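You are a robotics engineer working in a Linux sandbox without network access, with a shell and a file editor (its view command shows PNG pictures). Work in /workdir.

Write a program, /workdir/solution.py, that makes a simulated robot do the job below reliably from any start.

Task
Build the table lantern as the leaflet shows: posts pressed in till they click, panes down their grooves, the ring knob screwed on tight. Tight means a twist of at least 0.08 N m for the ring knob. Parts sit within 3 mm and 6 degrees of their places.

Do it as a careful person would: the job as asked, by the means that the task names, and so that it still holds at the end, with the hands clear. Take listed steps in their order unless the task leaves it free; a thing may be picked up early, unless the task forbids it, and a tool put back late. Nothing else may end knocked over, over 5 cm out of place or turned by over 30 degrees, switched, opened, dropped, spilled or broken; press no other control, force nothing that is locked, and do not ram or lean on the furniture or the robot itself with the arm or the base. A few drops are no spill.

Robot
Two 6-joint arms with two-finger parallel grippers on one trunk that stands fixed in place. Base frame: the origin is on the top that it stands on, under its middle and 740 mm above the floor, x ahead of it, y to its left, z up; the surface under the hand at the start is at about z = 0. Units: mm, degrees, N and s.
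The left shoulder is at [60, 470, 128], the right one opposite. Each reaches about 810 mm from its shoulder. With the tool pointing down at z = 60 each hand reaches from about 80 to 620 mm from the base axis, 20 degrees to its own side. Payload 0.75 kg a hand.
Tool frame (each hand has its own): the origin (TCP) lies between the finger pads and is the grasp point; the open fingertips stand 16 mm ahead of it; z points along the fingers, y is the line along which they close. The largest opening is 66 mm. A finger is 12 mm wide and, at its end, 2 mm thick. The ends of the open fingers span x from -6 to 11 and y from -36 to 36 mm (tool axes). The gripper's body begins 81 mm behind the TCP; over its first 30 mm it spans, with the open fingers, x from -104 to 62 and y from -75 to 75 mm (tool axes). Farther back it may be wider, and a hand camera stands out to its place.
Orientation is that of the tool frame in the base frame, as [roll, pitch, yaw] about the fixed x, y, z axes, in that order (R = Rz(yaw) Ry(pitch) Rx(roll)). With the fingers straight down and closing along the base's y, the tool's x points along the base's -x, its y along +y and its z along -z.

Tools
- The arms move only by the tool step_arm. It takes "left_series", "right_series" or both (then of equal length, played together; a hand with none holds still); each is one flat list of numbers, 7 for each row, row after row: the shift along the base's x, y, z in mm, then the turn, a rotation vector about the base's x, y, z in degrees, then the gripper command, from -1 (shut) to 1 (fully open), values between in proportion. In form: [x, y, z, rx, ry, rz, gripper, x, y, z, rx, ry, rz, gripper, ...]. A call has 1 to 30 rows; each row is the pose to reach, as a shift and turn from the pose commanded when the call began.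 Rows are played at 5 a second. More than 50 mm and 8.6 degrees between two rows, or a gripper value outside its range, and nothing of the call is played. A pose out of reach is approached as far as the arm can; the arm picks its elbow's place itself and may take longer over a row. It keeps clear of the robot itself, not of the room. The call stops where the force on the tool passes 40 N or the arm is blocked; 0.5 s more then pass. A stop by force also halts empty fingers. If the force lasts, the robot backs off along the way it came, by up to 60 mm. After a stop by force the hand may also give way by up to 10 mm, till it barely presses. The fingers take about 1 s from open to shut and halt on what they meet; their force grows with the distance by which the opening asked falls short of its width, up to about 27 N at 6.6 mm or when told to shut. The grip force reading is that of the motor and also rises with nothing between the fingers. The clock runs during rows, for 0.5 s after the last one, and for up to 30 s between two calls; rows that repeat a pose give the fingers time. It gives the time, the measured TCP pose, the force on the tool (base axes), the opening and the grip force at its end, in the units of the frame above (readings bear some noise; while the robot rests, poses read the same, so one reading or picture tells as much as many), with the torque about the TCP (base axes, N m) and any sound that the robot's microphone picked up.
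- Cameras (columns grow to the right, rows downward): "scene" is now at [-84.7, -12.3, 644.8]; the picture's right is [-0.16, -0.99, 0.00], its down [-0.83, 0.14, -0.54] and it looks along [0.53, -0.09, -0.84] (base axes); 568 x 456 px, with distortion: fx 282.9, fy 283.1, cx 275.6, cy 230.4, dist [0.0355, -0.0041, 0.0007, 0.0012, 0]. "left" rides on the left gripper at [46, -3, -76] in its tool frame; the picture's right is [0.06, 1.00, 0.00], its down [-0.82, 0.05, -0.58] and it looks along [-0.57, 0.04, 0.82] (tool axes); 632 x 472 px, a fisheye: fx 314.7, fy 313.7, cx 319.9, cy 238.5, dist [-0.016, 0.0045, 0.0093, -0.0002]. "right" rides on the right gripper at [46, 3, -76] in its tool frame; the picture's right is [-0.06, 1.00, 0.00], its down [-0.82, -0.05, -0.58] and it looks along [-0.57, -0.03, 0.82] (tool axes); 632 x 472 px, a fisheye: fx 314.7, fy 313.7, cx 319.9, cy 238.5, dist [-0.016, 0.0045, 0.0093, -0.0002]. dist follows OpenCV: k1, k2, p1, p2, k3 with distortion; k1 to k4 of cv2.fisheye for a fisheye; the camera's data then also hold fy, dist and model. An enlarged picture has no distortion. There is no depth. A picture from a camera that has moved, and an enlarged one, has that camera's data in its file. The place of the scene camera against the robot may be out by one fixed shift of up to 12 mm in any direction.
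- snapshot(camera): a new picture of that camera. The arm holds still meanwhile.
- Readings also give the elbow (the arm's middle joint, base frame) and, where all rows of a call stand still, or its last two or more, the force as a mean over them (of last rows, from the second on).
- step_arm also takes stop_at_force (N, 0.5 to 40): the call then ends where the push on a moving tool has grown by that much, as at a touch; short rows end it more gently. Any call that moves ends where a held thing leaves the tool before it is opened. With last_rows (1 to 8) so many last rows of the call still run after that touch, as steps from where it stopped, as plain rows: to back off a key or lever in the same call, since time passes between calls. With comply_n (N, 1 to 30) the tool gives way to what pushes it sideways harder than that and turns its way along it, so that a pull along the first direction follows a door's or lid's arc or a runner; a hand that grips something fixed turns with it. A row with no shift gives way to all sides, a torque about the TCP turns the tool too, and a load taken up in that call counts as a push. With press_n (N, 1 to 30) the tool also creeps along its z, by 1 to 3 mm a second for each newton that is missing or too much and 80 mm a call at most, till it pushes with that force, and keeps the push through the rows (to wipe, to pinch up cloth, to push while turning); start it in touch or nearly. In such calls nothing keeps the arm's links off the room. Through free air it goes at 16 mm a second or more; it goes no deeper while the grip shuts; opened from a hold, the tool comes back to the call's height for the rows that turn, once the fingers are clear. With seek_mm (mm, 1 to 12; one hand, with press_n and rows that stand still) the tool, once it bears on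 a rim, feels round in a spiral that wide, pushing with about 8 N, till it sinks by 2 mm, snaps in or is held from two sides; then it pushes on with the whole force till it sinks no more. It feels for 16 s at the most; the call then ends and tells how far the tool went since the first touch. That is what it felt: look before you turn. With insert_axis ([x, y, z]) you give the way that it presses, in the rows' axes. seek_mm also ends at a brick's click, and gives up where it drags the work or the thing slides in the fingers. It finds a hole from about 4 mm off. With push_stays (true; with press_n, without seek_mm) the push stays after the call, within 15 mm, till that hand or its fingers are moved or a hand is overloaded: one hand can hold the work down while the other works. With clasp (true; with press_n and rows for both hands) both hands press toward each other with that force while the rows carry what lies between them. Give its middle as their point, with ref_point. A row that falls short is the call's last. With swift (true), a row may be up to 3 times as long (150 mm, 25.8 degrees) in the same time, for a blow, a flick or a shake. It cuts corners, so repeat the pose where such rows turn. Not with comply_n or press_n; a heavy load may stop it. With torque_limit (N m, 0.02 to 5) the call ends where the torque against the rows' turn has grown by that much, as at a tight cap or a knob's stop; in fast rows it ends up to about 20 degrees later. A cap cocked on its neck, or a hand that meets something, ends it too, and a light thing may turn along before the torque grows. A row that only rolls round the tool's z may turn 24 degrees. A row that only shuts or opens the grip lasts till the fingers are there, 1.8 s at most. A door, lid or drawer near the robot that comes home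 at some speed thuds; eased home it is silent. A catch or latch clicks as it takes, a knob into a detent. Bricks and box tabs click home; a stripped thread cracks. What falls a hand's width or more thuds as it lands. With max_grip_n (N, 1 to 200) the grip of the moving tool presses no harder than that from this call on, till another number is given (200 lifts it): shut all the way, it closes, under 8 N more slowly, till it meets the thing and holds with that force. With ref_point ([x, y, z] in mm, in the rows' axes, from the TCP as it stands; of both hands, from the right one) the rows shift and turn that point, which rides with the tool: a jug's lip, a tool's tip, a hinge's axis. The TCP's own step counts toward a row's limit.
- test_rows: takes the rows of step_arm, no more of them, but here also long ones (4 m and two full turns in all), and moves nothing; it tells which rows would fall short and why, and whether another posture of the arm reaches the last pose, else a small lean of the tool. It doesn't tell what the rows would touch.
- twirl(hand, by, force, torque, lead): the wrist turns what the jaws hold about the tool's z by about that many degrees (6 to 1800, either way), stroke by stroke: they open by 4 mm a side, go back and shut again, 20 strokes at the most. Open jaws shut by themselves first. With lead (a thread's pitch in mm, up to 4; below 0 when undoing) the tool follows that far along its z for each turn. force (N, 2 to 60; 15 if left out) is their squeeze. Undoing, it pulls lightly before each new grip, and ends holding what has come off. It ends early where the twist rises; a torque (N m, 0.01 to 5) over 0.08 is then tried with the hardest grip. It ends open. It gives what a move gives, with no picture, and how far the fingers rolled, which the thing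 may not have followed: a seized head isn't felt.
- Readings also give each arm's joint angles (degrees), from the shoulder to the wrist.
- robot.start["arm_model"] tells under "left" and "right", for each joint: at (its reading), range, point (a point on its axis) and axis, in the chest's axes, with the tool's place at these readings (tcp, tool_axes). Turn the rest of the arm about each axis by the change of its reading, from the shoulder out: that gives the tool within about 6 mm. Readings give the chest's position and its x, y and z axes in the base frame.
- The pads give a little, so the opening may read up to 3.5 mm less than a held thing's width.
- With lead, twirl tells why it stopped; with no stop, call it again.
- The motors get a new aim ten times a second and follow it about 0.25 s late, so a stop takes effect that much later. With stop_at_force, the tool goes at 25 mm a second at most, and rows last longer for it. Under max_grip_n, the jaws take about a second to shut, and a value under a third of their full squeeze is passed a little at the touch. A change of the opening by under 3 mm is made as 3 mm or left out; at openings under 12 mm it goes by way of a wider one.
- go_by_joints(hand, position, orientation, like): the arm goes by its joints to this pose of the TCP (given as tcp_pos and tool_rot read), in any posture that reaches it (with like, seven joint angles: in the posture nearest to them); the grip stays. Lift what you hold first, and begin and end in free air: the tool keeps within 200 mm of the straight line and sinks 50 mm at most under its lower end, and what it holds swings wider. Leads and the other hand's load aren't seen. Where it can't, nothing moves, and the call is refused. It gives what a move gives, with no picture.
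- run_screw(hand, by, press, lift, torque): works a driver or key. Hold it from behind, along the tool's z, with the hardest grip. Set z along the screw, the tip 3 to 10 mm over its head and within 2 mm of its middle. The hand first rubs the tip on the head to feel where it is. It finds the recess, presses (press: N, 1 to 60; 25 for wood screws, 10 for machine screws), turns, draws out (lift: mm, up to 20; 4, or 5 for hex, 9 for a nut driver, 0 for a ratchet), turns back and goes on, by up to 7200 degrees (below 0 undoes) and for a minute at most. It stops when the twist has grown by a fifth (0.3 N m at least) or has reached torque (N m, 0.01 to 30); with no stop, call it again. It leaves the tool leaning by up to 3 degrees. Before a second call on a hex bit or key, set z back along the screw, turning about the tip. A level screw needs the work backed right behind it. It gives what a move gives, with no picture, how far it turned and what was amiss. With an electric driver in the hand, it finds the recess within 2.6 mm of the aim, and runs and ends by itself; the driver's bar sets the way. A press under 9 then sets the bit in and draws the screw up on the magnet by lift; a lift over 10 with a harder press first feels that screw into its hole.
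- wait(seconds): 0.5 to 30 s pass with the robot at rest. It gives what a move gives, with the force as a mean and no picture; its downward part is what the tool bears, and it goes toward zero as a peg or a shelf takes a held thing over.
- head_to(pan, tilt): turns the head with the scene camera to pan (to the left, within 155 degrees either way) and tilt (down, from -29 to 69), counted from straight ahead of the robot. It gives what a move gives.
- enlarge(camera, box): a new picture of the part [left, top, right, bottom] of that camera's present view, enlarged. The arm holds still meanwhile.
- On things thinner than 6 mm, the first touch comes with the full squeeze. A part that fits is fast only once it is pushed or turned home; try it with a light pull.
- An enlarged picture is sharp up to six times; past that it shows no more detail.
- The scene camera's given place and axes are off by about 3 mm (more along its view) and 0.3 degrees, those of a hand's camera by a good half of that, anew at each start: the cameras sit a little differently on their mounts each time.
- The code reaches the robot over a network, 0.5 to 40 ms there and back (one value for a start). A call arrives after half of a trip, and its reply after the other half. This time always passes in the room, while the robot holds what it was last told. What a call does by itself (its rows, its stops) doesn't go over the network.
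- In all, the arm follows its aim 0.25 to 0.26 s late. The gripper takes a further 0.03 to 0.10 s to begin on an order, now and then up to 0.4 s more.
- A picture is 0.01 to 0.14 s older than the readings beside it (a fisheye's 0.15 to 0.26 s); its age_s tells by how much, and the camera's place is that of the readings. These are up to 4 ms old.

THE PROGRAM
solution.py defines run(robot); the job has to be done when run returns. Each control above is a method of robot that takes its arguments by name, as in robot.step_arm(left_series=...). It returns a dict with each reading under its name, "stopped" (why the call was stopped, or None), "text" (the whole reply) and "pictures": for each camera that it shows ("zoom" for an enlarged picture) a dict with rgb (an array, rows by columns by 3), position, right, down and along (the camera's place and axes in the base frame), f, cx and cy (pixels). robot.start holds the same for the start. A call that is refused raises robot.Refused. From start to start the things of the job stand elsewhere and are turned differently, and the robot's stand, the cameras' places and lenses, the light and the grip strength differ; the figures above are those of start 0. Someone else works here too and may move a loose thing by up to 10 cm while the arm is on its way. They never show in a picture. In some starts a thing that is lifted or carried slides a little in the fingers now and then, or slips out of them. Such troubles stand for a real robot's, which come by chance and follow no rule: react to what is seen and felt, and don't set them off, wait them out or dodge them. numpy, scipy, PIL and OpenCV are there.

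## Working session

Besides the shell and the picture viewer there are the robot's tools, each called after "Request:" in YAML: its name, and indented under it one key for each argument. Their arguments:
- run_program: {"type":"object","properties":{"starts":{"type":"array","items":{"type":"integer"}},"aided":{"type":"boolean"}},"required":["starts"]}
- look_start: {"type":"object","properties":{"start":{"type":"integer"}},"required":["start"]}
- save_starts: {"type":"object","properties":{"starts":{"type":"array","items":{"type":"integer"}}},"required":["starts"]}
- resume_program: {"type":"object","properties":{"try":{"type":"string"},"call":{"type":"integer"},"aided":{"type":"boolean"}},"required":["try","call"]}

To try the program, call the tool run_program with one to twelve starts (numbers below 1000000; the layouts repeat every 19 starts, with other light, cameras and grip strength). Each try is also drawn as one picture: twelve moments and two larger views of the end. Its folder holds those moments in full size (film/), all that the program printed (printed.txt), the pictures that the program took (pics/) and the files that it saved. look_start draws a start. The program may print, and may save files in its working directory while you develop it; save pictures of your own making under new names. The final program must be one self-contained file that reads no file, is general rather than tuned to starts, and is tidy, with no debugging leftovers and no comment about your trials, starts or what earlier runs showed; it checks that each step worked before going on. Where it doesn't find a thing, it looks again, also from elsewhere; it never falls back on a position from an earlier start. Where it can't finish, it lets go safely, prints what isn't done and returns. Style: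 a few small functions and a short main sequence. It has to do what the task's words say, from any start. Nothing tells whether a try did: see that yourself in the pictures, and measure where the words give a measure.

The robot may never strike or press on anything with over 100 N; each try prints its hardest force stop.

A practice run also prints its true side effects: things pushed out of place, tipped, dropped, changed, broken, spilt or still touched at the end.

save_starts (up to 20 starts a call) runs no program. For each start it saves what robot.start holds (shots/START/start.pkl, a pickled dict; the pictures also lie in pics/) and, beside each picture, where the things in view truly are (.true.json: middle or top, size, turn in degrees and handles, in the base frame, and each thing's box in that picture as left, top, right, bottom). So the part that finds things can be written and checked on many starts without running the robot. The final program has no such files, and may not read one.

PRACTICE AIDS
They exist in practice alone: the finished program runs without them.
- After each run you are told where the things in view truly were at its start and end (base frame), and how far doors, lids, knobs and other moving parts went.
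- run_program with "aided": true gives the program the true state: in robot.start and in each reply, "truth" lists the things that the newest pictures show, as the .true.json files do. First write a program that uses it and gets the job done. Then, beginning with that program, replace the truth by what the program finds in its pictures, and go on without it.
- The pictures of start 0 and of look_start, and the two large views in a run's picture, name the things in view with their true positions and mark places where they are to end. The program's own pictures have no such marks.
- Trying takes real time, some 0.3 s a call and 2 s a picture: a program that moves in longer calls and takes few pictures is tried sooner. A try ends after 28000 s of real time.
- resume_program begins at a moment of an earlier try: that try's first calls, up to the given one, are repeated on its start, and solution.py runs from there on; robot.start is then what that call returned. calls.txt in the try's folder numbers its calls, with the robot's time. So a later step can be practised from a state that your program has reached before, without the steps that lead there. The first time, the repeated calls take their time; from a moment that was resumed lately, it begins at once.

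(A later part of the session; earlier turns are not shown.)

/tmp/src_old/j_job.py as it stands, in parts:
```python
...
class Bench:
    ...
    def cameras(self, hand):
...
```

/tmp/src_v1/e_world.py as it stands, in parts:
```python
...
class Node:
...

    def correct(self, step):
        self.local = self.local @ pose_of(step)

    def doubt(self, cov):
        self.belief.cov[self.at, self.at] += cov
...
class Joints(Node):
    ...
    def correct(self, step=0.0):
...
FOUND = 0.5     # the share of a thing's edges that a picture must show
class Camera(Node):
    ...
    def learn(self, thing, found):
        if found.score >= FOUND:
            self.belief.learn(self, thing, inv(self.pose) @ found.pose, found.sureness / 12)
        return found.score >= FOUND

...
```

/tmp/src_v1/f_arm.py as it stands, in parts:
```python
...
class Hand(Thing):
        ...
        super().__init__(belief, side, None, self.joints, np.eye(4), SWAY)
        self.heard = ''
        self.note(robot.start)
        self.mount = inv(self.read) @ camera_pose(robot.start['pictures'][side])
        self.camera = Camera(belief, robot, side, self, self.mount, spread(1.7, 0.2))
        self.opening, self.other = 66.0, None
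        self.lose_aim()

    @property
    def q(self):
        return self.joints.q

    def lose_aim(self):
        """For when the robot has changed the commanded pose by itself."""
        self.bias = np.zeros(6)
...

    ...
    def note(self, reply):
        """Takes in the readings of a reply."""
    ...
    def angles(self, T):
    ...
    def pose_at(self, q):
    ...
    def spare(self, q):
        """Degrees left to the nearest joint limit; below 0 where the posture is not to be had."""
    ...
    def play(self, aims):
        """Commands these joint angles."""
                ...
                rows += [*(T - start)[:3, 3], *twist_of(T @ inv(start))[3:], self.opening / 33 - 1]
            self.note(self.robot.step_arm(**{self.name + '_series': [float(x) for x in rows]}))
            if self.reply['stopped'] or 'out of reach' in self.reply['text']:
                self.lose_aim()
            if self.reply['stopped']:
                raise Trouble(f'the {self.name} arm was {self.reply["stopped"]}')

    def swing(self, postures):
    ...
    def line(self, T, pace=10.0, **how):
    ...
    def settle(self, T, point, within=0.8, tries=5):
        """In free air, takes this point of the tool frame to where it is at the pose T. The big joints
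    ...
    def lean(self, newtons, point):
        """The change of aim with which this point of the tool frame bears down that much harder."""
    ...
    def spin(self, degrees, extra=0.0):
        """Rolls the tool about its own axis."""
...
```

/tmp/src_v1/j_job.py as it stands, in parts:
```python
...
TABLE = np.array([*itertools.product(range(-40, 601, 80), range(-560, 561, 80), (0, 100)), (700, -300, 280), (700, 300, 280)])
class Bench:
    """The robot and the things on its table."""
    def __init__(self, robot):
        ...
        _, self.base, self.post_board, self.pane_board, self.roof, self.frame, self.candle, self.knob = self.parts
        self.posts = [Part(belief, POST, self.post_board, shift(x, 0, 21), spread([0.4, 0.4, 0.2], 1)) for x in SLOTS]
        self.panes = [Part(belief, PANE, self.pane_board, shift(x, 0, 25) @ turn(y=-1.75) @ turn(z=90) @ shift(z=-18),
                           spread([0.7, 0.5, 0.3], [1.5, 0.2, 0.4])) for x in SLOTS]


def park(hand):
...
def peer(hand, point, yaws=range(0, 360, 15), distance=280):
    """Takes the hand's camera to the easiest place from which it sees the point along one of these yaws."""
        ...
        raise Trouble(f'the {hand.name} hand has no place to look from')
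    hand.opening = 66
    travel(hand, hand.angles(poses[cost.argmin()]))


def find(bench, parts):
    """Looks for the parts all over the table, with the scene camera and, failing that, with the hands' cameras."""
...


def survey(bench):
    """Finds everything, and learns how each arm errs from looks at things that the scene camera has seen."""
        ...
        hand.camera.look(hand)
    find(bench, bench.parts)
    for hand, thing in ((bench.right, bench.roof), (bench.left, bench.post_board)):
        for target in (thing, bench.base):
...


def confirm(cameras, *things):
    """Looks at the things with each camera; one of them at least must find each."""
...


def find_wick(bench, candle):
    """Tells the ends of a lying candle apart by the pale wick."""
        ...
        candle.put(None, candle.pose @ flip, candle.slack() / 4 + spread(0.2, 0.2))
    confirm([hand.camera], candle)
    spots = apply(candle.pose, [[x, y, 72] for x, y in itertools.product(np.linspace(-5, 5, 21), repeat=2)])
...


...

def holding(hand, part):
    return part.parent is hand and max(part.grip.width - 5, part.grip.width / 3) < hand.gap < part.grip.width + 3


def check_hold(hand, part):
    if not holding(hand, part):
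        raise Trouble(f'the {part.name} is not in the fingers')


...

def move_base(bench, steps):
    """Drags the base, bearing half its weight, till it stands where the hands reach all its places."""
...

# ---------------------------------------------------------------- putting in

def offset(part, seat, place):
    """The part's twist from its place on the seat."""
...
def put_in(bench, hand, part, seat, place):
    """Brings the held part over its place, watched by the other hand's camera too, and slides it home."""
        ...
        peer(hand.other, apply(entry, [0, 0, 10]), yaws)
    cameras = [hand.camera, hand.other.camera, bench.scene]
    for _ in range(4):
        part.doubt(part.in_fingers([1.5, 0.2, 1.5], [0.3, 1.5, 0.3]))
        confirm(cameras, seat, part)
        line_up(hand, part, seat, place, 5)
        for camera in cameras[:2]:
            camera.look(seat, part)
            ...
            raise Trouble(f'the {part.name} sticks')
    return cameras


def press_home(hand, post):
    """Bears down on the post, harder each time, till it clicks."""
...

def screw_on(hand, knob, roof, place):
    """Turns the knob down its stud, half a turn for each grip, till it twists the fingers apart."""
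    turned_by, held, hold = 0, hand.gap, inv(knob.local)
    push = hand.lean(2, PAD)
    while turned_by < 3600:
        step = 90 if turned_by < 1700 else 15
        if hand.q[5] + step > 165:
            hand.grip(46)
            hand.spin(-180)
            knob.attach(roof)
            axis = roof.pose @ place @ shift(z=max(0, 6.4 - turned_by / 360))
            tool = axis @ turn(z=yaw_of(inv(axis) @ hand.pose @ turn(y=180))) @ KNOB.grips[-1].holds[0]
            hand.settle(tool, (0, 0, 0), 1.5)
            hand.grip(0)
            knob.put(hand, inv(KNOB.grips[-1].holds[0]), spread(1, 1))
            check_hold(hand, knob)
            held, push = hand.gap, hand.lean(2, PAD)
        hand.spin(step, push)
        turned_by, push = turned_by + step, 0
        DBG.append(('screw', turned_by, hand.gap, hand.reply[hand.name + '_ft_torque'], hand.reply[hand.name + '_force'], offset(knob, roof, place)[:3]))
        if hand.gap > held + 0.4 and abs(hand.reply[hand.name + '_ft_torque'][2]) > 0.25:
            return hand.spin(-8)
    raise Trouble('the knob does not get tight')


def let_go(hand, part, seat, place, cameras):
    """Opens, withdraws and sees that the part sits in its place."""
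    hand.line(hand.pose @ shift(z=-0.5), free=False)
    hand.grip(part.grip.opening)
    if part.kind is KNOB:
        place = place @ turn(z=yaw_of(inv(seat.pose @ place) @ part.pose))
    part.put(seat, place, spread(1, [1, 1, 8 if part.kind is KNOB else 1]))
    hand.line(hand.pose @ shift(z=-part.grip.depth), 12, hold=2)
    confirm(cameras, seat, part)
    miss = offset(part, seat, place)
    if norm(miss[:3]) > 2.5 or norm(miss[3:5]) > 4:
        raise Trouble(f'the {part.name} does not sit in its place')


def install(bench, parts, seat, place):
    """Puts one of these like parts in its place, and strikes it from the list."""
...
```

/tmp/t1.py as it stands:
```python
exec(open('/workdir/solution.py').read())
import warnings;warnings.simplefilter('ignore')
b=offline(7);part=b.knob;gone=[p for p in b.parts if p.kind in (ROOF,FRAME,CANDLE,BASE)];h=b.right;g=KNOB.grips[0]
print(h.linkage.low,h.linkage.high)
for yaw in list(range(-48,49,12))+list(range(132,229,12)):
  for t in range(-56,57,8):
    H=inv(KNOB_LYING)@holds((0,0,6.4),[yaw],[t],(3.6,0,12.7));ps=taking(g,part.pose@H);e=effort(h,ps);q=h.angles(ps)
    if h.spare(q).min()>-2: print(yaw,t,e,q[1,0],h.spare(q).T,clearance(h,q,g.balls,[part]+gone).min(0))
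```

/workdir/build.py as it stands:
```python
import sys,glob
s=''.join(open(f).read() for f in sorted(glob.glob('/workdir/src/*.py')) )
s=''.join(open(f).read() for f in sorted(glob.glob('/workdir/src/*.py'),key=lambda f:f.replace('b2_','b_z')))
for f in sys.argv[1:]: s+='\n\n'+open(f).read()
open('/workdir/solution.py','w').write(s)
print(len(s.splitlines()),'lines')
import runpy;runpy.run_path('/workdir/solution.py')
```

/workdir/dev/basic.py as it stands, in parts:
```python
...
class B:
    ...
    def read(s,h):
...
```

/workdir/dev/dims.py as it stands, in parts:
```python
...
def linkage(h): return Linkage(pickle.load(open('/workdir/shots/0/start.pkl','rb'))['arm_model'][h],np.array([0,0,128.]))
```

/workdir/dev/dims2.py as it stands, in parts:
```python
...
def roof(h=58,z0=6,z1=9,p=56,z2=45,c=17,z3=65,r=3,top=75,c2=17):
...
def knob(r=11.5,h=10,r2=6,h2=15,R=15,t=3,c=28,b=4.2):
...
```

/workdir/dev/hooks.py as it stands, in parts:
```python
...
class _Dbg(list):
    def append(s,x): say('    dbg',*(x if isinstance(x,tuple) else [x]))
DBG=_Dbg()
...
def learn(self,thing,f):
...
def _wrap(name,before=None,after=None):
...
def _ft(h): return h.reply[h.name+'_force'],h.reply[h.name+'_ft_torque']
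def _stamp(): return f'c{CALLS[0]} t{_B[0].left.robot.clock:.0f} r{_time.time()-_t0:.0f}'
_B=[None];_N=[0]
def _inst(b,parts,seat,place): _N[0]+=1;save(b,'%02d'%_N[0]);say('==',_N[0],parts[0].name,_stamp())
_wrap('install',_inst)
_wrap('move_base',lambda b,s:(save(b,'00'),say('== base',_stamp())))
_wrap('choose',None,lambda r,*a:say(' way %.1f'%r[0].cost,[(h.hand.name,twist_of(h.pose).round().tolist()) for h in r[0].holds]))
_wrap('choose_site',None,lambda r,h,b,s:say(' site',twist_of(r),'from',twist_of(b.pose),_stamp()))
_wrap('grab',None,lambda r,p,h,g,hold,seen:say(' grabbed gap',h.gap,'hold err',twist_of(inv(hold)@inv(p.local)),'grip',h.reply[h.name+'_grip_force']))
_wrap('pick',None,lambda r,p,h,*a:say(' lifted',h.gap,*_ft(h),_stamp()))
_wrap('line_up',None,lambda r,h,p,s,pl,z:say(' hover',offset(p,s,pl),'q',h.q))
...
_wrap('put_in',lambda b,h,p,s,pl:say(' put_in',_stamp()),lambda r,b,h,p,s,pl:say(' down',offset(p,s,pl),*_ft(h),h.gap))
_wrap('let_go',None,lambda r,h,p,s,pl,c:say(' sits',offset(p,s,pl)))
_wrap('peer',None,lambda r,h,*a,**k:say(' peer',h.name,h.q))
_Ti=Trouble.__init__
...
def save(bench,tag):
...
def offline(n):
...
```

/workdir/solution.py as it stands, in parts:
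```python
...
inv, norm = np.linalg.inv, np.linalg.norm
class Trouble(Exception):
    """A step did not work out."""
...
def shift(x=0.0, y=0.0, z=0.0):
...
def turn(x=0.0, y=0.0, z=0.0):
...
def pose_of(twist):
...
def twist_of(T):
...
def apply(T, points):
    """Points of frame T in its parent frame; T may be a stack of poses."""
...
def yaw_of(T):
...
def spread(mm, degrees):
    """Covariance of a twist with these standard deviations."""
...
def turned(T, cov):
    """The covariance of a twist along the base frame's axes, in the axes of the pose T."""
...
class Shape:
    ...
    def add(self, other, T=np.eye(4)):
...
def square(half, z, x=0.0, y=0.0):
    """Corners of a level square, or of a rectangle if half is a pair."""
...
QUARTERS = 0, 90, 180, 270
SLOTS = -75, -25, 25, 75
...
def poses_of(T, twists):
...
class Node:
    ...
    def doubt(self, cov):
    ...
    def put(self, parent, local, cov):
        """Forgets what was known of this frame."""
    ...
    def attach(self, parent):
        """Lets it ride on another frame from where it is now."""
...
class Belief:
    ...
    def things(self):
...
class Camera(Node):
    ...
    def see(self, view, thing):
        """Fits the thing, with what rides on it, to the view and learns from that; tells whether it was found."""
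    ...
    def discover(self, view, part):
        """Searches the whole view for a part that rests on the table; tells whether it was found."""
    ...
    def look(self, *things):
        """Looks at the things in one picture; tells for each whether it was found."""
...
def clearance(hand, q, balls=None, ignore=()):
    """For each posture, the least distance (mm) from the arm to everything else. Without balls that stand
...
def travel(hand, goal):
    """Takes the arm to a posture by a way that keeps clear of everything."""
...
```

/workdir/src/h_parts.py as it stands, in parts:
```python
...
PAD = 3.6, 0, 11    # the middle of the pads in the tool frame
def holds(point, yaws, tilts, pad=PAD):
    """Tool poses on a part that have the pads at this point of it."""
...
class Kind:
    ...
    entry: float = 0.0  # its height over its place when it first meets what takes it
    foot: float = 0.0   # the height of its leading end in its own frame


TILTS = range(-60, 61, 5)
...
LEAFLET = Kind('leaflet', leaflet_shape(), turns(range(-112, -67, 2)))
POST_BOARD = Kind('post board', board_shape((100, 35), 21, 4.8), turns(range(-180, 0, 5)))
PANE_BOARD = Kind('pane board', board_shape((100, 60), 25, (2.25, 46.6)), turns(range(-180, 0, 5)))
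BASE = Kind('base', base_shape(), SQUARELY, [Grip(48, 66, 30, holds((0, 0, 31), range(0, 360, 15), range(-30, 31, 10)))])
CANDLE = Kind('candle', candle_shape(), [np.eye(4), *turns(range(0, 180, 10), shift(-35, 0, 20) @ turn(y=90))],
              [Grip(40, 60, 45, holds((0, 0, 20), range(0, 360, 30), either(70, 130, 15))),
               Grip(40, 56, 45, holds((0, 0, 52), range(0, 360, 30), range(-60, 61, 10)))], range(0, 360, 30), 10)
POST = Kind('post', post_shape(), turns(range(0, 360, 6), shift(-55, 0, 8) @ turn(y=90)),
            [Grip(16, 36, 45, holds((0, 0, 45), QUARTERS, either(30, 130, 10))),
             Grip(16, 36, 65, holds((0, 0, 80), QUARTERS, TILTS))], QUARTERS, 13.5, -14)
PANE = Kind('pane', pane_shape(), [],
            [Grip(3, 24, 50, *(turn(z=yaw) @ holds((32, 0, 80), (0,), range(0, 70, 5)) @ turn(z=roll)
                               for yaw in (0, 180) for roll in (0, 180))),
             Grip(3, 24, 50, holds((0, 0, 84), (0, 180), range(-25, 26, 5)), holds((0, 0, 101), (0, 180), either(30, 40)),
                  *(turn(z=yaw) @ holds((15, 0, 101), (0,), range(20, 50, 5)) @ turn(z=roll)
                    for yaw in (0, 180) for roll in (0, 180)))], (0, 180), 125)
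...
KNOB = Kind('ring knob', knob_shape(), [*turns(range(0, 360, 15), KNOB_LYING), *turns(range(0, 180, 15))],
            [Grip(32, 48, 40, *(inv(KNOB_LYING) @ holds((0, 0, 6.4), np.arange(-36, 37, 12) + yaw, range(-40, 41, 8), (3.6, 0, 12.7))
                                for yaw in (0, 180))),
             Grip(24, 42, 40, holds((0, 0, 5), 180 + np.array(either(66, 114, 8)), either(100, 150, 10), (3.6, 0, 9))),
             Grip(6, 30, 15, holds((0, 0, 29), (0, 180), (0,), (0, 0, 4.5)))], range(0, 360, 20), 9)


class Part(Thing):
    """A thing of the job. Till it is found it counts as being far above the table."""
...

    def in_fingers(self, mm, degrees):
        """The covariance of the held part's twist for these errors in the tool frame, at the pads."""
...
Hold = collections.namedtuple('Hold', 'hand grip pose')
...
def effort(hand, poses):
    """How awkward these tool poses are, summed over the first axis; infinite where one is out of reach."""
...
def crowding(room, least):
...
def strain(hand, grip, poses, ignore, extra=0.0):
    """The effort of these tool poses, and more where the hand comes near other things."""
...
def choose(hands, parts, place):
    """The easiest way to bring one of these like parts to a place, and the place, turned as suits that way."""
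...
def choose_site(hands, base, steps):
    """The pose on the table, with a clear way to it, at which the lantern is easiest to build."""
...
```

```bash
cd /workdir && export OMP_NUM_THREADS=1 OPENBLAS_NUM_THREADS=1 && sed -i 's/range(-40, 41, 8), (3.6, 0, 12.7))/range(-48, 49, 8), (3.6, 0, 12.7))/; /(3.6, 0, 12.7))$/{n;s/(0, 180)/(90, 270)/}' src/h_parts.py && grep -n -A2 "Grip(32" src/h_parts.py && python3 build.py dev/hooks.py && sed -i 's/list(range(-48,49,12))+list(range(132,229,12))/list(range(42,139,6))+list(range(222,319,6))/; s/range(-56,57,8)/range(-56,57,4)/; s/min()>-2/min()>0/' /tmp/t1.py && python3 /tmp/t1.py; cat dev/selfcol2.py dev/selfcol3.py
```

```text
64:            [Grip(32, 48, 40, *(inv(KNOB_LYING) @ holds((0, 0, 6.4), np.arange(-36, 37, 12) + yaw, range(-48, 49, 8), (3.6, 0, 12.7))
65-                                for yaw in (90, 270))),
66-             Grip(24, 42, 40, holds((0, 0, 5), 180 + np.array(either(66, 114, 8)), either(100, 150, 10), (3.6, 0, 9))),
1591 lines
[-175. -104.    2. -175. -105. -175.] [175.  70. 178. 175. 126. 175.]
48 44 [inf] [ 66.7   6.3 144.9  43.3  62.2  28.4] [[5.9 0.1 1.7]] [0.9]
48 48 [inf] [ 64.6   9.4 144.1  44.5  64.8  24.9] [[6.9 0.9 2.2]] [-9.4]
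48 52 [6.3] [ 62.8  12.6 143.2  45.6  67.4  21.9] [[7.9 1.8 2.7]] [-19.9]
48 56 [6.5] [ 61.2  15.8 142.2  46.4  70.1  19.1] [[9.1 2.8 3.3]] [-30.4]
54 32 [inf] [ 75.8  -0.3 144.6  34.8  56.5  38.9] [[6.2 0.4 0.7]] [1.3]
54 36 [4.6] [ 73.2   2.3 143.9  36.9  59.1  34.6] [[7.1 1.1 3.3]] [1.1]
54 40 [4.6] [ 70.8   5.1 143.1  38.6  61.7  30.9] [[8.  1.9 3.9]] [1.]
54 44 [4.8] [ 68.7   8.  142.2  40.1  64.3  27.5] [[9.1 2.8 4.4]] [0.9]
54 48 [5.] [ 66.8  11.  141.2  41.3  67.   24.5] [[10.2  3.8  5. ]] [-9.4]
54 52 [5.3] [ 65.1  14.1 140.1  42.2  69.6  21.8] [[11.4  4.9  5.7]] [-19.9]
54 56 [5.7] [ 63.6  17.2 139.1  43.   72.2  19.3] [[12.7  5.9  6.4]] [-30.4]
60 36 [4.6] [ 74.8   3.9 141.6  34.2  61.1  32.8] [[7.5 1.7 1.7]] [1.1]
60 40 [4.2] [ 72.6   6.7 140.6  35.8  63.7  29.5] [[9.8 3.9 3.9]] [1.]
60 44 [4.2] [ 70.7   9.5 139.5  37.1  66.4  26.5] [[11.9  5.5  5.8]] [0.9]
60 48 [4.5] [ 69.   12.5 138.4  38.2  69.1  23.9] [[13.5  6.6  7.5]] [-9.4]
60 52 [4.9] [ 67.5  15.5 137.2  39.1  71.8  21.5] [[14.8  7.8  8.6]] [-19.9]
60 56 [5.3] [ 66.1  18.6 136.   39.9  74.4  19.3] [[16.2  9.   9.4]] [-30.4]
66 40 [4.9] [ 74.6   8.2 138.1  33.   65.7  28. ] [[7.3 1.9 1.9]] [1.]
66 44 [4.6] [ 72.8  11.  136.9  34.2  68.5  25.4] [[9.2 3.7 3.7]] [0.9]
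66 48 [4.7] [ 71.3  14.  135.7  35.2  71.2  23.1] [[10.8  5.2  5.2]] [-9.4]
66 52 [5.] [ 69.9  16.9 134.4  36.1  73.9  21. ] [[12.2  6.6  6.6]] [-19.9]
66 56 [5.4] [ 68.7  19.9 133.1  36.8  76.6  19.1] [[13.4  7.8  7.8]] [-30.4]
72 44 [5.6] [ 75.   12.4 134.5  31.4  70.4  24.2] [[6.4 1.5 1.5]] [0.9]
72 48 [5.3] [ 73.6  15.3 133.1  32.4  73.2  22.1] [[7.9 2.9 2.9]] [-9.4]
72 52 [5.4] [ 72.4  18.3 131.7  33.2  76.   20.3] [[9.1 4.1 4.1]] [-19.9]
72 56 [5.7] [ 71.3  21.2 130.4  33.9  78.7  18.7] [[10.2  5.2  5.2]] [-30.4]
78 48 [inf] [ 76.   16.6 130.7  29.6  75.2  21. ] [[5.  0.5 0.5]] [-9.4]
78 52 [6.4] [ 74.9  19.5 129.2  30.4  78.   19.5] [[6.1 1.6 1.6]] [-19.9]
78 56 [6.4] [ 73.9  22.5 127.7  31.1  80.8  18. ] [[7.1 2.6 2.6]] [-30.4]
228 -56 [7.5] [  61.9   14.2  142.7   46.7   70.6 -159.8] [[8.6 2.3 3. ]] [0.6]
228 -52 [7.3] [  63.7   11.   143.6   45.9   67.9 -157. ] [[7.5 1.4 2.5]] [0.6]
228 -48 [inf] [  65.6    7.9  144.5   44.9   65.3 -153.9] [[6.5 0.5 2. ]] [0.7]
234 -56 [6.6] [  64.3   15.7  139.6   43.4   72.8 -159.7] [[12.2  5.4  6.1]] [0.6]
234 -52 [6.2] [  65.9   12.6  140.6   42.6   70.1 -157.2] [[10.9  4.4  5.4]] [0.6]
234 -48 [5.9] [  67.7    9.5  141.7   41.6   67.4 -154.4] [[9.8 3.3 4.7]] [0.7]
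234 -44 [5.6] [  69.7    6.5  142.6   40.5   64.7 -151.4] [[8.7 2.4 4.2]] [0.8]
234 -40 [5.4] [  71.9    3.7  143.5   39.    62.  -147.9] [[7.7 1.5 3.6]] [0.9]
234 -36 [inf] [  74.4    1.   144.3   37.3   59.4 -144.1] [[6.7 0.7 2.1]] [1.]
240 -56 [6.2] [  66.8   17.1  136.6   40.2   75.  -159.8] [[15.3  8.4  9. ]] [0.6]
240 -52 [5.7] [  68.2   14.1  137.8   39.4   72.3 -157.6] [[14.3  7.2  8.2]] [0.6]
240 -48 [5.4] [  69.8   11.1  138.9   38.5   69.6 -155.2] [[13.   6.1  6.7]] [0.7]
240 -44 [5.1] [  71.6    8.1  140.    37.5   66.8 -152.5] [[11.1  4.9  4.9]] [0.8]
240 -40 [5.2] [  73.6    5.3  141.    36.1   64.1 -149.4] [[9.  2.9 2.9]] [0.9]
240 -36 [inf] [  75.9    2.6  142.    34.6   61.4 -146. ] [[6.5 0.6 0.6]] [1.]
246 -56 [6.3] [  69.3   18.5  133.8   37.2   77.1 -160.2] [[13.   7.2  7.2]] [0.6]
246 -52 [5.9] [  70.5   15.5  135.    36.4   74.4 -158.2] [[11.7  6.   6. ]] [0.6]
246 -48 [5.7] [  72.    12.5  136.3   35.6   71.6 -156.1] [[10.2  4.5  4.5]] [0.7]
246 -44 [5.6] [  73.6    9.6  137.5   34.6   68.9 -153.7] [[8.5 2.9 2.9]] [0.8]
246 -40 [6.2] [  75.5    6.8  138.7   33.4   66.1 -151. ] [[6.5 1.  1. ]] [0.9]
252 -56 [6.7] [  71.8   19.8  131.    34.2   79.2 -160.7] [[9.8 4.7 4.7]] [0.6]
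252 -52 [6.4] [  72.9   16.8  132.4   33.5   76.5 -159. ] [[8.7 3.6 3.6]] [0.6]
252 -48 [6.4] [  74.3   13.9  133.8   32.7   73.7 -157.1] [[7.3 2.2 2.2]] [0.7]
252 -44 [inf] [  75.7   11.   135.1   31.8   70.9 -155.1] [[5.8 0.8 0.8]] [0.8]
258 -56 [7.5] [  74.4   21.   128.4   31.4   81.3 -161.4] [[6.7 2.1 2.1]] [0.6]
258 -52 [7.7] [  75.4   18.1  129.9   30.7   78.5 -159.9] [[5.7 1.1 1.1]] [0.6]
exec(open('/workdir/dev/dims.py').read())
Q,Y=pickle.load(open('/tmp/qy.pkl','rb'));K=linkage('left')
F=K.frames(Q);T=F[-1]
ims=[]
for z in (0,-100,-200):
  for mode in (0,1):
    im=np.full((450,560,3),255,np.uint8)
    for t,y in zip(T,Y):
        c=(0,0,255) if y else (0,160,0);p=apply(t,[0,0,z])
        cv2.circle(im,(int(440-p[1]*.8),int(350-p[0]*.8)) if mode==0 else (int(150+p[0]*.8),int(440-p[2]*.8)),2,c,-1)
    if mode==0: cv2.circle(im,(440,350),36,0);cv2.circle(im,(int(440-376),int(350-48)),84,0)
    else: cv2.line(im,(150,0),(150,450),0)
    ims.append(im)
tile(ims[0::2]+ims[1::2],3,'/tmp/m.png')
exec(open('/workdir/dev/dims.py').read())
import re
Q,Y=pickle.load(open('/tmp/qy.pkl','rb'));K=linkage('left')
im=np.full((600,1300,3),255,np.uint8)
for q,y in zip(Q,Y):
    c=(0,0,255) if y else (0,160,0)
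    cv2.circle(im,(int((q[0]+100)*8),int(300-q[1]*4)),2,c,-1)
    cv2.circle(im,(int(700+(q[0]+100)*8),int(600-q[2]*3.3)),2,c,-1)
for a in range(-100,-20,10): cv2.putText(im,str(a),((a+100)*8,590),0,.4,0);cv2.line(im,((a+100)*8,0),((a+100)*8,600),(200,200,200))
cv2.imwrite('/tmp/m.png',im)
print(Q[~Y][:,0].min(),np.sort(Q[~Y][:,0])[:20]);k=Y&(Q[:,0]>-74);print(np.c_[Q[k],K.tool(Q[k])[:,:3,3]].round(0))
R=pickle.load(open('/workdir/runs/008_start4/reach.pkl','rb'))
import collections
print(collections.Counter(re.sub(r'[-\d.]+','#',r[2].split('(row')[-1])[:170] for r in R).most_common(12))
```

```bash
cd /workdir && export OMP_NUM_THREADS=1 OPENBLAS_NUM_THREADS=1 && python3 - <<'E'
p='src/j_job.py';s=open(p).read()
def rep(a,b,cnt=1):
    global s
    assert a in s,a
    s=s.replace(a,b)
def between(a,b,new):
    global s
    i=s.index(a);j=s.index(b,i) if b else len(s);s=s[:i]+new+s[j:]
between('def find(bench','def survey','''def locate(camera, view, part):
    """Looks for the part where it should be, then where it may have fallen back to, then all over the table."""
    if camera.see(view, part):
        return True
    for parent, local in part.haunts:
        part.put(parent, local, spread(1, 1))
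        if camera.see(view, part):
            return True
        part.lose()
    return camera.discover(view, part)


def find(bench, parts, first=0):
    """Looks for the parts with the scene camera and, failing that, with the cameras of empty hands."""
    for hand in np.roll([None, bench.right, bench.left], -first):
        if hand and hand.load:
            continue
        if hand:
            peer(hand, hand.linkage.shoulder * [4, 0.4, 0], distance=480)
        camera = hand.camera if hand else bench.scene
        view = camera.view(TABLE, 500 if hand else 850)
        parts = [part for part in parts if not locate(camera, view, part)]
        if hand:
            park(hand)
        if not parts:
            return
    raise Trouble(f'cannot find the {parts[0].name}')


''')
between('def confirm(','def find_wick','''def confirm(bench, hands, *things):
    """Looks at the things with the hands' cameras and, if none of them finds one, with the scene camera."""
    for thing, found in zip(things, np.any([hand.camera.look(*things) for hand in hands], 0)):
        if not found and not bench.scene.look(thing)[0]:
            raise Trouble(f'the {thing.name} is not where it was expected')


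''')
rep("confirm([hand.camera], candle)","confirm(bench, [hand], candle)")
between('def holding(','def move_base','''def grips(hand, grip):
    """Whether the fingers stand as far apart as they do in this grip."""
    return max(grip.width - 5, grip.width / 3) < hand.gap < grip.width + 3


def check_hold(part):
    if not grips(part.hold.hand, part.hold.grip):
        raise Trouble(f'the {part.name} is not in the fingers')


def grab(part, hold, seen):
    """Closes the hand on the part, guided by looks at the things in seen."""
    hand, grip, pose = hold
    hand.opening = grip.opening
    travel(hand, hand.angles(part.pose @ pose @ shift(z=-grip.depth - 15)))
    if not hand.camera.look(*seen)[0]:
        raise Trouble(f'the {seen[0].name} is not where it was expected')
    hand.line(part.pose @ pose @ shift(z=-grip.depth), 20)
    hand.line(part.pose @ pose, 10)
    hand.camera.look(*seen)
    hand.settle(part.pose @ pose, PAD, 1.5)
    hand.grip(0)
    if not grips(hand, grip):
        raise Trouble(f'the fingers have missed the {part.name}')
    part.attach(hand)
    part.hold = hold
    part.doubt(part.in_fingers([0.3, 5, 0.3], [5, 0.3, 5]))
    hand.belief.learn(hand, part, inv(pose), inv(part.in_fingers([100, 0.3, 100], [0.3, 100, 0.4])))


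def back_off(hand):
    """Takes the hand clear of other things: up with a load, else backward."""
    for _ in range(8):
        if clearance(hand, hand.q) < 8:
            hand.line(shift(z=20) @ hand.pose if hand.load else hand.pose @ shift(z=-20), 7)


def pick(part, hold):
    """Grips the part and lifts it clear of where it stood."""
    seen = [part.parent, part] if part.parent else [part]
    part.haunts = [(part.parent, part.local)] if part.parent else []
    grab(part, hold, seen)
    hold.hand.line(shift(z=40) @ hold.hand.pose, 6, hold=2)
    back_off(hold.hand)
    check_hold(part)


def hand_over(part, hold):
    """Passes the part to the other hand in the air."""
    (giver, given, _), (taker, grip, pose), random = part.hold, hold, np.random.default_rng(0)
    park(taker)
    meetings = poses_of(shift(300, 0, 240), np.c_[random.uniform(-130, 130, (8000, 3)),
                                                  Rotation.random(8000, 0).as_rotvec(degrees=True)])
    giving = np.array([meetings @ inv(part.local) @ shift(z=z) for z in (0, -60)])
    getting = np.array([meetings @ pose @ shift(z=z) for z in (0, -grip.depth - 15)])
    cost = effort(giver, giving) + effort(taker, getting)
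    cost += meetings[:, 2, 2] < (0.8 if part.kind is PANE else -1)
    best = np.argsort(cost)[:min(60, np.isfinite(cost).sum())]
    room = np.minimum(clearance(giver, giver.angles(giving[:, best])),
                      clearance(taker, taker.angles(getting[:, best]), grip.balls, [part])).min(0)
    if not (room > 30).any():
        raise Trouble(f'the hands cannot meet to pass the {part.name}')
    travel(giver, giver.angles(giving[0, best[np.argmin(cost[best] + 10 * crowding(room, 30))]]))
    check_hold(part)
    part.doubt(part.in_fingers(0.5, 2))
    giver.camera.look(part)
    grab(part, hold, [giver] if part.kind is PANE else [part])
    giver.grip(given.opening)
    giver.line(giver.pose @ shift(z=-60), 12)
    park(giver)


''')
between('def move_base','# ---------------------------------------------------------------- putting in','''def move_base(bench):
    """Drags the base, bearing half its weight, till it stands where the hands reach all its places."""
    base, grip = bench.base, BASE.grips[0]
    for _ in range(4):
        site = choose_site(bench.hands, base, places(bench))
        if norm(twist_of(inv(base.pose) @ site)) < 2:
            return
        ends = np.array([base.pose @ grip.holds @ shift(z=-grip.depth - 15), base.pose @ grip.holds, site @ grip.holds])
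        along = np.abs(ends[1, :, :3, 1] @ (site - base.pose)[:3, 3])
        cost = np.array([strain(hand, grip, ends, [base], -along / 30) for hand in bench.hands])
        if cost.min() == np.inf:
            raise Trouble('no hand can move the base')
        h, i = np.unravel_index(cost.argmin(), cost.shape)
        hand = bench.hands[h]
        grab(base, Hold(hand, grip, grip.holds[i]), [base])
        try:
            lift = hand.lean(-6, PAD)
            hand.bias = hand.bias + lift
            hand.play([hand.aim + lift] * 2)
            hand.line(site @ inv(base.local), 5, free=False, hold=3)
            hand.bias = hand.bias - lift
            hand.play([hand.aim - lift] * 2)
        finally:
            hand.grip(grip.opening)
            base.leave(None, shift(*base.pose[:2, 3]) @ turn(z=yaw_of(base.pose)), spread([5, 5, 0.2], [0.1, 0.1, 10]))
        hand.line(hand.pose @ shift(z=-grip.depth - 15))
        confirm(bench, [hand], base)
        park(hand)
        bench.scene.look(base)


''')
rep("    check_hold(hand, part)\n    yaws","    check_hold(part)\n    yaws")
rep('''    cameras = [hand.camera, hand.other.camera, bench.scene]
''','')
rep("confirm(cameras, seat, part)\n        line_up","confirm(bench, [hand, hand.other], seat, part)\n        line_up")
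rep("for camera in cameras[:2]:","for camera in (hand.camera, hand.other.camera):")
rep("        check_hold(hand, part)\n    else:","        check_hold(part)\n    else:")
rep("    return cameras\n","")
between('def screw_on',None,'''def screw_on(hand, knob, roof, place):
    """Turns the knob down its stud, half a turn for each grip, till it twists the fingers apart."""
    hold, held, push = Hold(hand, KNOB.grips[-1], KNOB.grips[-1].holds[0]), hand.gap, hand.lean(2, PAD)
    try:
        while knob.turned < 3600:
            step = 90 if knob.turned < 1700 else 15
            if hand.q[5] + step > 165:
                hand.grip(46)
                hand.spin(-180)
                axis = roof.pose @ place @ shift(z=max(0, 6.4 - knob.turned / 360))
                hand.settle(axis @ turn(z=yaw_of(inv(axis) @ hand.pose @ turn(y=180))) @ hold.pose, (0, 0, 0), 1.5)
                hand.grip(0)
                knob.put(hand, inv(hold.pose), spread(1, 1))
                check_hold(knob)
                held, push = hand.gap, hand.lean(2, PAD)
            hand.spin(step, push)
            knob.turned, push = knob.turned + step, 0
            DBG.append(('screw', knob.turned, hand.gap, hand.reply[hand.name + '_ft_torque'], hand.reply[hand.name + '_force'], offset(knob, roof, place)[:3]))
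            if hand.gap > held + 0.4 and abs(hand.reply[hand.name + '_ft_torque'][2]) > 0.25:
                return hand.spin(-8)
        raise Trouble('the knob does not get tight')
    finally:
        let_go(hand, knob, roof, place @ turn(z=yaw_of(inv(roof.pose @ place) @ knob.pose)))


def let_go(hand, part, seat, place):
    """Opens and withdraws."""
    grip = part.hold.grip
    hand.line(hand.pose @ shift(z=-0.5), free=False)
    hand.grip(grip.opening)
    part.leave(seat, place, spread([1, 1, 3], [1, 1, 8]) if part.kind is KNOB else spread(1, 1))
    hand.line(hand.pose @ shift(z=-grip.depth), 12, hold=2)


def install(bench, parts, seat, place):
    """Puts one of these like parts in its place, going on with one that is begun, and strikes it from the list."""
    for hand in bench.hands:
        park(hand)
    if parts[0].kind is CANDLE and parts[0].pose[2, 2] < 0.5 and not parts[0].hold:
        find_wick(bench, parts[0])
    begun = [part for part in parts if part.hold or part.parent is seat]
    (_, part, chain), place = choose(bench.hands, begun or parts, seat.pose @ place)
    hand, place = chain[-1].hand, inv(seat.pose) @ place
    if part.turned and part.parent is seat:
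        grab(part, chain[-1], [seat, part])
    else:
        if not part.hold:
            pick(part, chain[0])
        for hold in chain[1:]:
            hand_over(part, hold)
        if part.kind is KNOB:
            place, part.turned = place @ turn(z=hand.angles(seat.pose @ place @ inv(part.local))[5] + 150), 0
        part.haunts.append((seat, place))
        put_in(bench, hand, part, seat, place)
    if part.kind is POST:
        press_home(hand, part)
    (screw_on if part.kind is KNOB else let_go)(hand, part, seat, place)
    confirm(bench, [hand, hand.other], seat, part)
    miss = offset(part, seat, place)
    DBG.append(('sits', miss))
    if part.kind is not POST and (norm(miss[:3]) > 2.5 or np.degrees(np.arccos(pose_of(miss)[2, 2])) > 4):
        raise Trouble(f'the {part.name} does not sit in its place')
    parts.remove(part)


# ---------------------------------------------------------------- when something goes wrong

def free_hands(bench):
    """Takes both arms away from what they may touch; what is no longer in the fingers counts as lost."""
    for hand in bench.hands:
        if hand.load and not grips(hand, hand.load.hold.grip):
            hand.load.lose()
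    for hand in sorted(bench.hands, key=lambda hand: bool(hand.load)):
        with contextlib.suppress(Trouble):
            if not hand.load and hand.opening == 0:
                hand.grip(min(66, hand.gap + 20))
            back_off(hand)
            park(hand)


def persist(bench, step, *arguments):
    """Does a step; after a trouble it finds out where everything is now, and tries again."""
    for attempt in range(5):
        try:
            if attempt:
                free_hands(bench)
                find(bench, [part for part in bench.everything if part.parent is None], max(0, attempt - 2))
            return step(bench, *arguments)
        except Trouble as trouble:
            print('Trouble:', trouble)
    raise Trouble('giving up')


def set_down(hand):
    """Puts a held part back in its board or, failing that, on a free spot of the table."""
    part = hand.load
    spots = [parent.pose @ local for parent, local in part.haunts[:1] if parent.kind in (POST_BOARD, PANE_BOARD)]
    spots += [shift(x, y) @ rest for x in range(150, 500, 60) for y in range(-400, 401, 80) for rest in part.kind.rests[::2]]
    for spot in spots:
        q = hand.angles(np.array([shift(z=z) @ spot @ inv(part.local) for z in (25, 0)]))
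        if hand.spare(q).min() > 1 and clearance(hand, q[0]) > 5 and clearance(hand, q[1], part.hold.grip.balls, [part]) > 0:
            travel(hand, q[0])
            hand.settle(hand.pose_at(q[0]), part.local[:3, 3])
            hand.line(spot @ inv(part.local), 4, free=False)
            return let_go(hand, part, None, spot)
    raise Trouble(f'there is no place to set the {part.name} down')


# ---------------------------------------------------------------- the job

def places(bench):
    """The leaflet's steps: the like parts of which one is taken, and its place on the base; far corners first."""
    corners = sorted(square(50, 24), key=lambda p: -norm(apply(bench.base.pose, p) - bench.left.linkage.shoulder))
    return ([([bench.candle], shift(z=24))] + [(bench.posts, shift(*corner)) for corner in corners]
            + [(bench.panes, turn(z=yaw) @ shift(0, 50, 24)) for yaw in QUARTERS]
            + [([bench.frame], shift(z=139.3)), ([bench.roof], shift(z=143.3)), ([bench.knob], shift(z=209.3))])


def build(bench, steps):
    for parts, place in steps[:]:
        seat, place = (bench.roof, shift(z=66)) if parts[0] is bench.knob else (bench.base, place)
        persist(bench, install, parts, seat, place)
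        steps.pop(0)


def run(robot):
    bench = Bench(robot)
    steps = places(bench)
    try:
        persist(bench, survey)
        persist(bench, move_base)
        steps = places(bench)
        build(bench, steps)
    except Trouble:
        print('Not done:', ', '.join(parts[0].name for parts, _ in steps))
        free_hands(bench)
        for hand in bench.hands:
            with contextlib.suppress(Trouble):
                if hand.load:
                    set_down(hand)
    free_hands(bench)
''')
rep("for x in SLOTS]\n\n\ndef park","for x in SLOTS]\n        self.everything = self.parts + self.posts + self.panes\n\n\ndef park")
rep('''    hand.opening = 66
    travel(hand, hand.angles(poses[cost.argmin()]))''','''    hand.opening = 66
    travel(hand, hand.angles(poses[cost.argmin()]))''')
open(p,'w').write(s)

p='src/h_parts.py';s=open(p).read()
between('class Part(Thing)','    def in_fingers','''NOWHERE = shift(z=5000)


class Part(Thing):
    """A thing of the job. Till it is found it counts as being far above the table."""

    def __init__(self, belief, kind, parent=None, local=NOWHERE, cov=spread(1, 1)):
        super().__init__(belief, kind.name, kind.shape, parent, local, cov)
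        self.kind, self.hold = kind, None
        self.haunts = []    # the slots and seats, as pairs of a thing and a pose on it, into which it may have dropped
        self.turned = 0     # the degrees by which it has been screwed on

    def leave(self, parent, local, cov):
        """Notes that it is out of the fingers, and where."""
        self.hold = None
        self.put(parent, local, cov)

    def lose(self):
        self.leave(None, NOWHERE, spread(1, 1))

''')
open(p,'w').write(s)
p='src/f_arm.py';s=open(p).read()
rep('''    def lose_aim(self):''','''    @property
    def load(self):
        return next((thing for thing in self.belief.things() if thing.parent is self), None)

    def lose_aim(self):''')
rep('''            self.note(self.robot.step_arm(**{self.name + '_series': [float(x) for x in rows]}))
''','''            try:
                self.note(self.robot.step_arm(**{self.name + '_series': [float(x) for x in rows]}))
            except self.robot.Refused as refusal:
                self.lose_aim()
                raise Trouble(f'a move of the {self.name} arm was refused: {refusal}')
''')
open(p,'w').write(s)
p='dev/hooks.py';s=open(p).read()
rep("def _inst(b,parts,seat,place): _N[0]+=1;save(b,'%02d'%_N[0]);say('==',_N[0],parts[0].name,_stamp())","""def _inst(b,parts,seat,place):
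    _N[0]=1+sum(p.parent in (b.base,b.roof) and p not in parts for p in b.everything if p is not b.base);save(b,'%02d_c%d'%(_N[0],CALLS[0]));say('==',_N[0],parts[0].name,_stamp())""")
rep("lambda b,s:(save(b,'00'),","lambda b:(save(b,'00_c%d'%CALLS[0]),")
rep("lambda r,p,h,g,hold,seen:say(' grabbed gap',h.gap,'hold err',twist_of(inv(hold)@inv(p.local)),'grip',h.reply[h.name+'_grip_force'])","lambda r,p,H,seen:say(' grabbed gap',H[0].gap,'hold err',twist_of(inv(H[2])@inv(p.local)),'grip',H[0].reply[H[0].name+'_grip_force'])")
rep("lambda r,p,h,*a:say(' lifted',h.gap,*_ft(h),_stamp())","lambda r,p,H:say(' lifted',H[0].gap,*_ft(H[0]),_stamp())")
rep("_wrap('let_go',None,lambda r,h,p,s,pl,c:say(' sits',offset(p,s,pl)))\n","_wrap('free_hands',lambda b:(save(b,'free_c%d'%CALLS[0]),say(' FREE',[(h.name,h.gap,h.pose[:3,3]) for h in b.hands if h.load],_stamp())))\n_wrap('find',None,lambda r,b,ps,*a:say(' found',*[f'{p.name} {twist_of(p.pose).round().tolist()}' for p in ps if p.kind is not LEAFLET]))\n")
open(p,'w').write(s)
E
python3 build.py dev/hooks.py && cat > /tmp/t2.py <<'E'
exec(open('/workdir/solution.py').read())
import warnings;warnings.simplefilter('ignore')
say=lambda *a:None
for n in map(int,_sys.argv[1:]):
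    b=offline(n);base=b.base;grip=BASE.grips[0]
    site=choose_site(b.hands,base,places(b))
    ends = np.array([base.pose @ grip.holds @ shift(z=-grip.depth - 15), base.pose @ grip.holds, site @ grip.holds])
    print(n,twist_of(site)[[0,1,5]],[strain(h,grip,ends,[base]).min().round(1) for h in b.hands],flush=True)
E
(python3 /tmp/t2.py 0 1 2 3 4 5 6 7 8 9 > /tmp/a.txt 2>&1 & python3 /tmp/t2.py 10 11 12 13 14 15 16 17 18 >/tmp/b.txt 2>&1; wait); cat /tmp/a.txt /tmp/b.txt | sed 's/np.float64//g'; python3 -m pyflakes solution.py 2>&1 | head
```

```text
1695 lines
0 [290.  60. -40.] [(1.2), (1.2)]
1 [270.  50.  -8.] [(1.4), (1.7)]
2 [ 280.   80. -161.] [(0.9), (1.8)]
3 [280.  60.  -6.] [(1.4), (1.7)]
4 [220.  20. -47.] [(2.1), (2.3)]
5 [305.  98.  95.] [(0.8), (1.8)]
6 [302. 104.  15.] [(0.8), (1.9)]
7 [270.  40. -25.] [(1.1), (1.3)]
8 [ 270.   60. -116.] [(1.7), (1.6)]
9 [280.  20. 132.] [(1.3), (1.0)]
10 [210. -10.  47.] [(1.9), (1.6)]
11 [280.  70. 170.] [(0.8), (2.0)]
12 [280.  30. -92.] [(1.1), (1.0)]
13 [ 280.   50. -108.] [(1.0), (1.2)]
14 [300.  60. -23.] [(1.0), (1.2)]
15 [290.  60. -16.] [(0.8), (1.5)]
16 [280.  60. 168.] [(1.4), (1.9)]
17 [240.  60.   8.] [(1.8), (2.4)]
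18 [280.  60. -81.] [(1.2), (1.2)]
python3.13: No module named pyflakes
```

```bash
cd /workdir && export OMP_NUM_THREADS=1 OPENBLAS_NUM_THREADS=1 && cat > ed.py <<'E'
class Ed:
    def __init__(s,p): s.p='/workdir/'+p;s.s=open(s.p).read()
    def __enter__(s): return s
    def __exit__(s,e,*a):
        if not e: open(s.p,'w').write(s.s)
    def rep(s,a,b):
        assert a in s.s,a
        s.s=s.s.replace(a,b)
    def cut(s,a,b,new):
        i=s.s.index(a);j=s.s.index(b,i) if b else len(s.s);s.s=s.s[:i]+new+s.s[j:]
E
python3 - <<'E'
from ed import Ed
with Ed('src/j_job.py') as e:
    e.cut('def find(bench','def survey','''def find(bench, first=0):
    """Looks for all that stands loose: with the scene camera and, failing that, with the cameras of empty hands."""
    parts = [part for part in bench.everything if part.parent is None]
    for hand in np.roll([None, bench.right, bench.left], -first):
        if parts and not (hand and hand.load):
            if hand:
                peer(hand, hand.linkage.shoulder * [4, 0.4, 0], distance=480)
            camera = hand.camera if hand else bench.scene
            view = camera.view(TABLE, 500 if hand else 850)
            parts = [part for part in parts if not locate(camera, view, part)]
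            if hand:
                park(hand)


def require(parts):
    for part in parts:
        if part.local is NOWHERE:
            raise Trouble(f'cannot find the {part.name}')


''')
    e.rep("    find(bench, bench.parts)\n","    find(bench)\n    require(bench.parts)\n")
    e.rep("find(bench, [part for part in bench.everything if part.parent is None], max(0, attempt - 2))","find(bench, max(0, attempt - 2))")
    e.rep("    for hand in bench.hands:\n        park(hand)\n    if parts[0].kind is CANDLE","    require(parts)\n    for hand in bench.hands:\n        park(hand)\n    if parts[0].kind is CANDLE")
with Ed('src/e_world.py') as e:
    e.rep('''        if found.score >= FOUND:
            part.put(None, rest, turned(rest, spread([10, 10, 0.2], [0.1, 0.1, 6])))
''','''        if found.score < part.kind.likeness:
            return False
        part.put(None, rest, turned(rest, spread([10, 10, 0.2], [0.1, 0.1, 6])))
''')
    e.rep('''    def correct(self, step):
        self.local = self.local @ pose_of(step)
''','''    def correct(self, step):
        if step.any():
            self.local = self.local @ pose_of(step)
''')
with Ed('src/h_parts.py') as e:
    e.rep("    foot: float = 0.0   # the height of its leading end in its own frame\n","    foot: float = 0.0   # the height of its leading end in its own frame\n    likeness: float = 0.63  # the share of its edges that a search of the whole table must find\n")
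    e.rep("range(0, 360, 20), 9)","range(0, 360, 20), 9, likeness=0.5)")
with Ed('src/j_job.py') as e:
    e.rep("if part.local is NOWHERE:","if part.pose[2, 3] > 1000:")
with Ed('src/e_world.py') as e:
    e.rep("        if step.any():\n            self.local = self.local @ pose_of(step)\n","        self.local = self.local @ pose_of(step)\n")
with Ed('dev/hooks.py') as e:
    e.rep("lambda r,b,ps,*a:say(' found',*[f'{p.name} {twist_of(p.pose).round().tolist()}' for p in ps if p.kind is not LEAFLET]))","lambda r,b,*a:say(' found',*[f'{p.name[:6]}{p.pose[:3,3].round().astype(int)}' for p in b.everything if p.kind is not LEAFLET and p.parent is None]))\n_wrap('search',None,lambda r,*a:r[1].score<.63 and say('   search best %.2f'%r[1].score,None if r[0] is None else r[0][:3,3]))")
E
python3 build.py dev/hooks.py; cat > names.py <<'E'
import ast,builtins,sys
t=ast.parse(open('/workdir/solution.py').read());d=set(dir(builtins));u={}
for n in ast.walk(t):
    if isinstance(n,(ast.FunctionDef,ast.ClassDef)): d.add(n.name)
    elif isinstance(n,ast.arg): d.add(n.arg)
    elif isinstance(n,ast.alias): d.add((n.asname or n.name).split('.')[0])
    elif isinstance(n,ast.ExceptHandler): d.add(n.name)
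    elif isinstance(n,ast.Name):
        if isinstance(n.ctx,ast.Store): d.add(n.id)
        else: u[n.id]=n.lineno
    elif isinstance(n,ast.Attribute): u.setdefault(n.attr,0)
print('undefined',{k:v for k,v in u.items() if k not in d and v})
print('unused',[n.name for n in ast.walk(t) if isinstance(n,ast.FunctionDef) and n.name not in u and not n.name.startswith('_')])
E
python3 names.py; cp solution.py /tmp/sol_v2.py
```

```text
1703 lines
undefined {}
unused ['offline', 'persistent_id', 'persistent_load']
```

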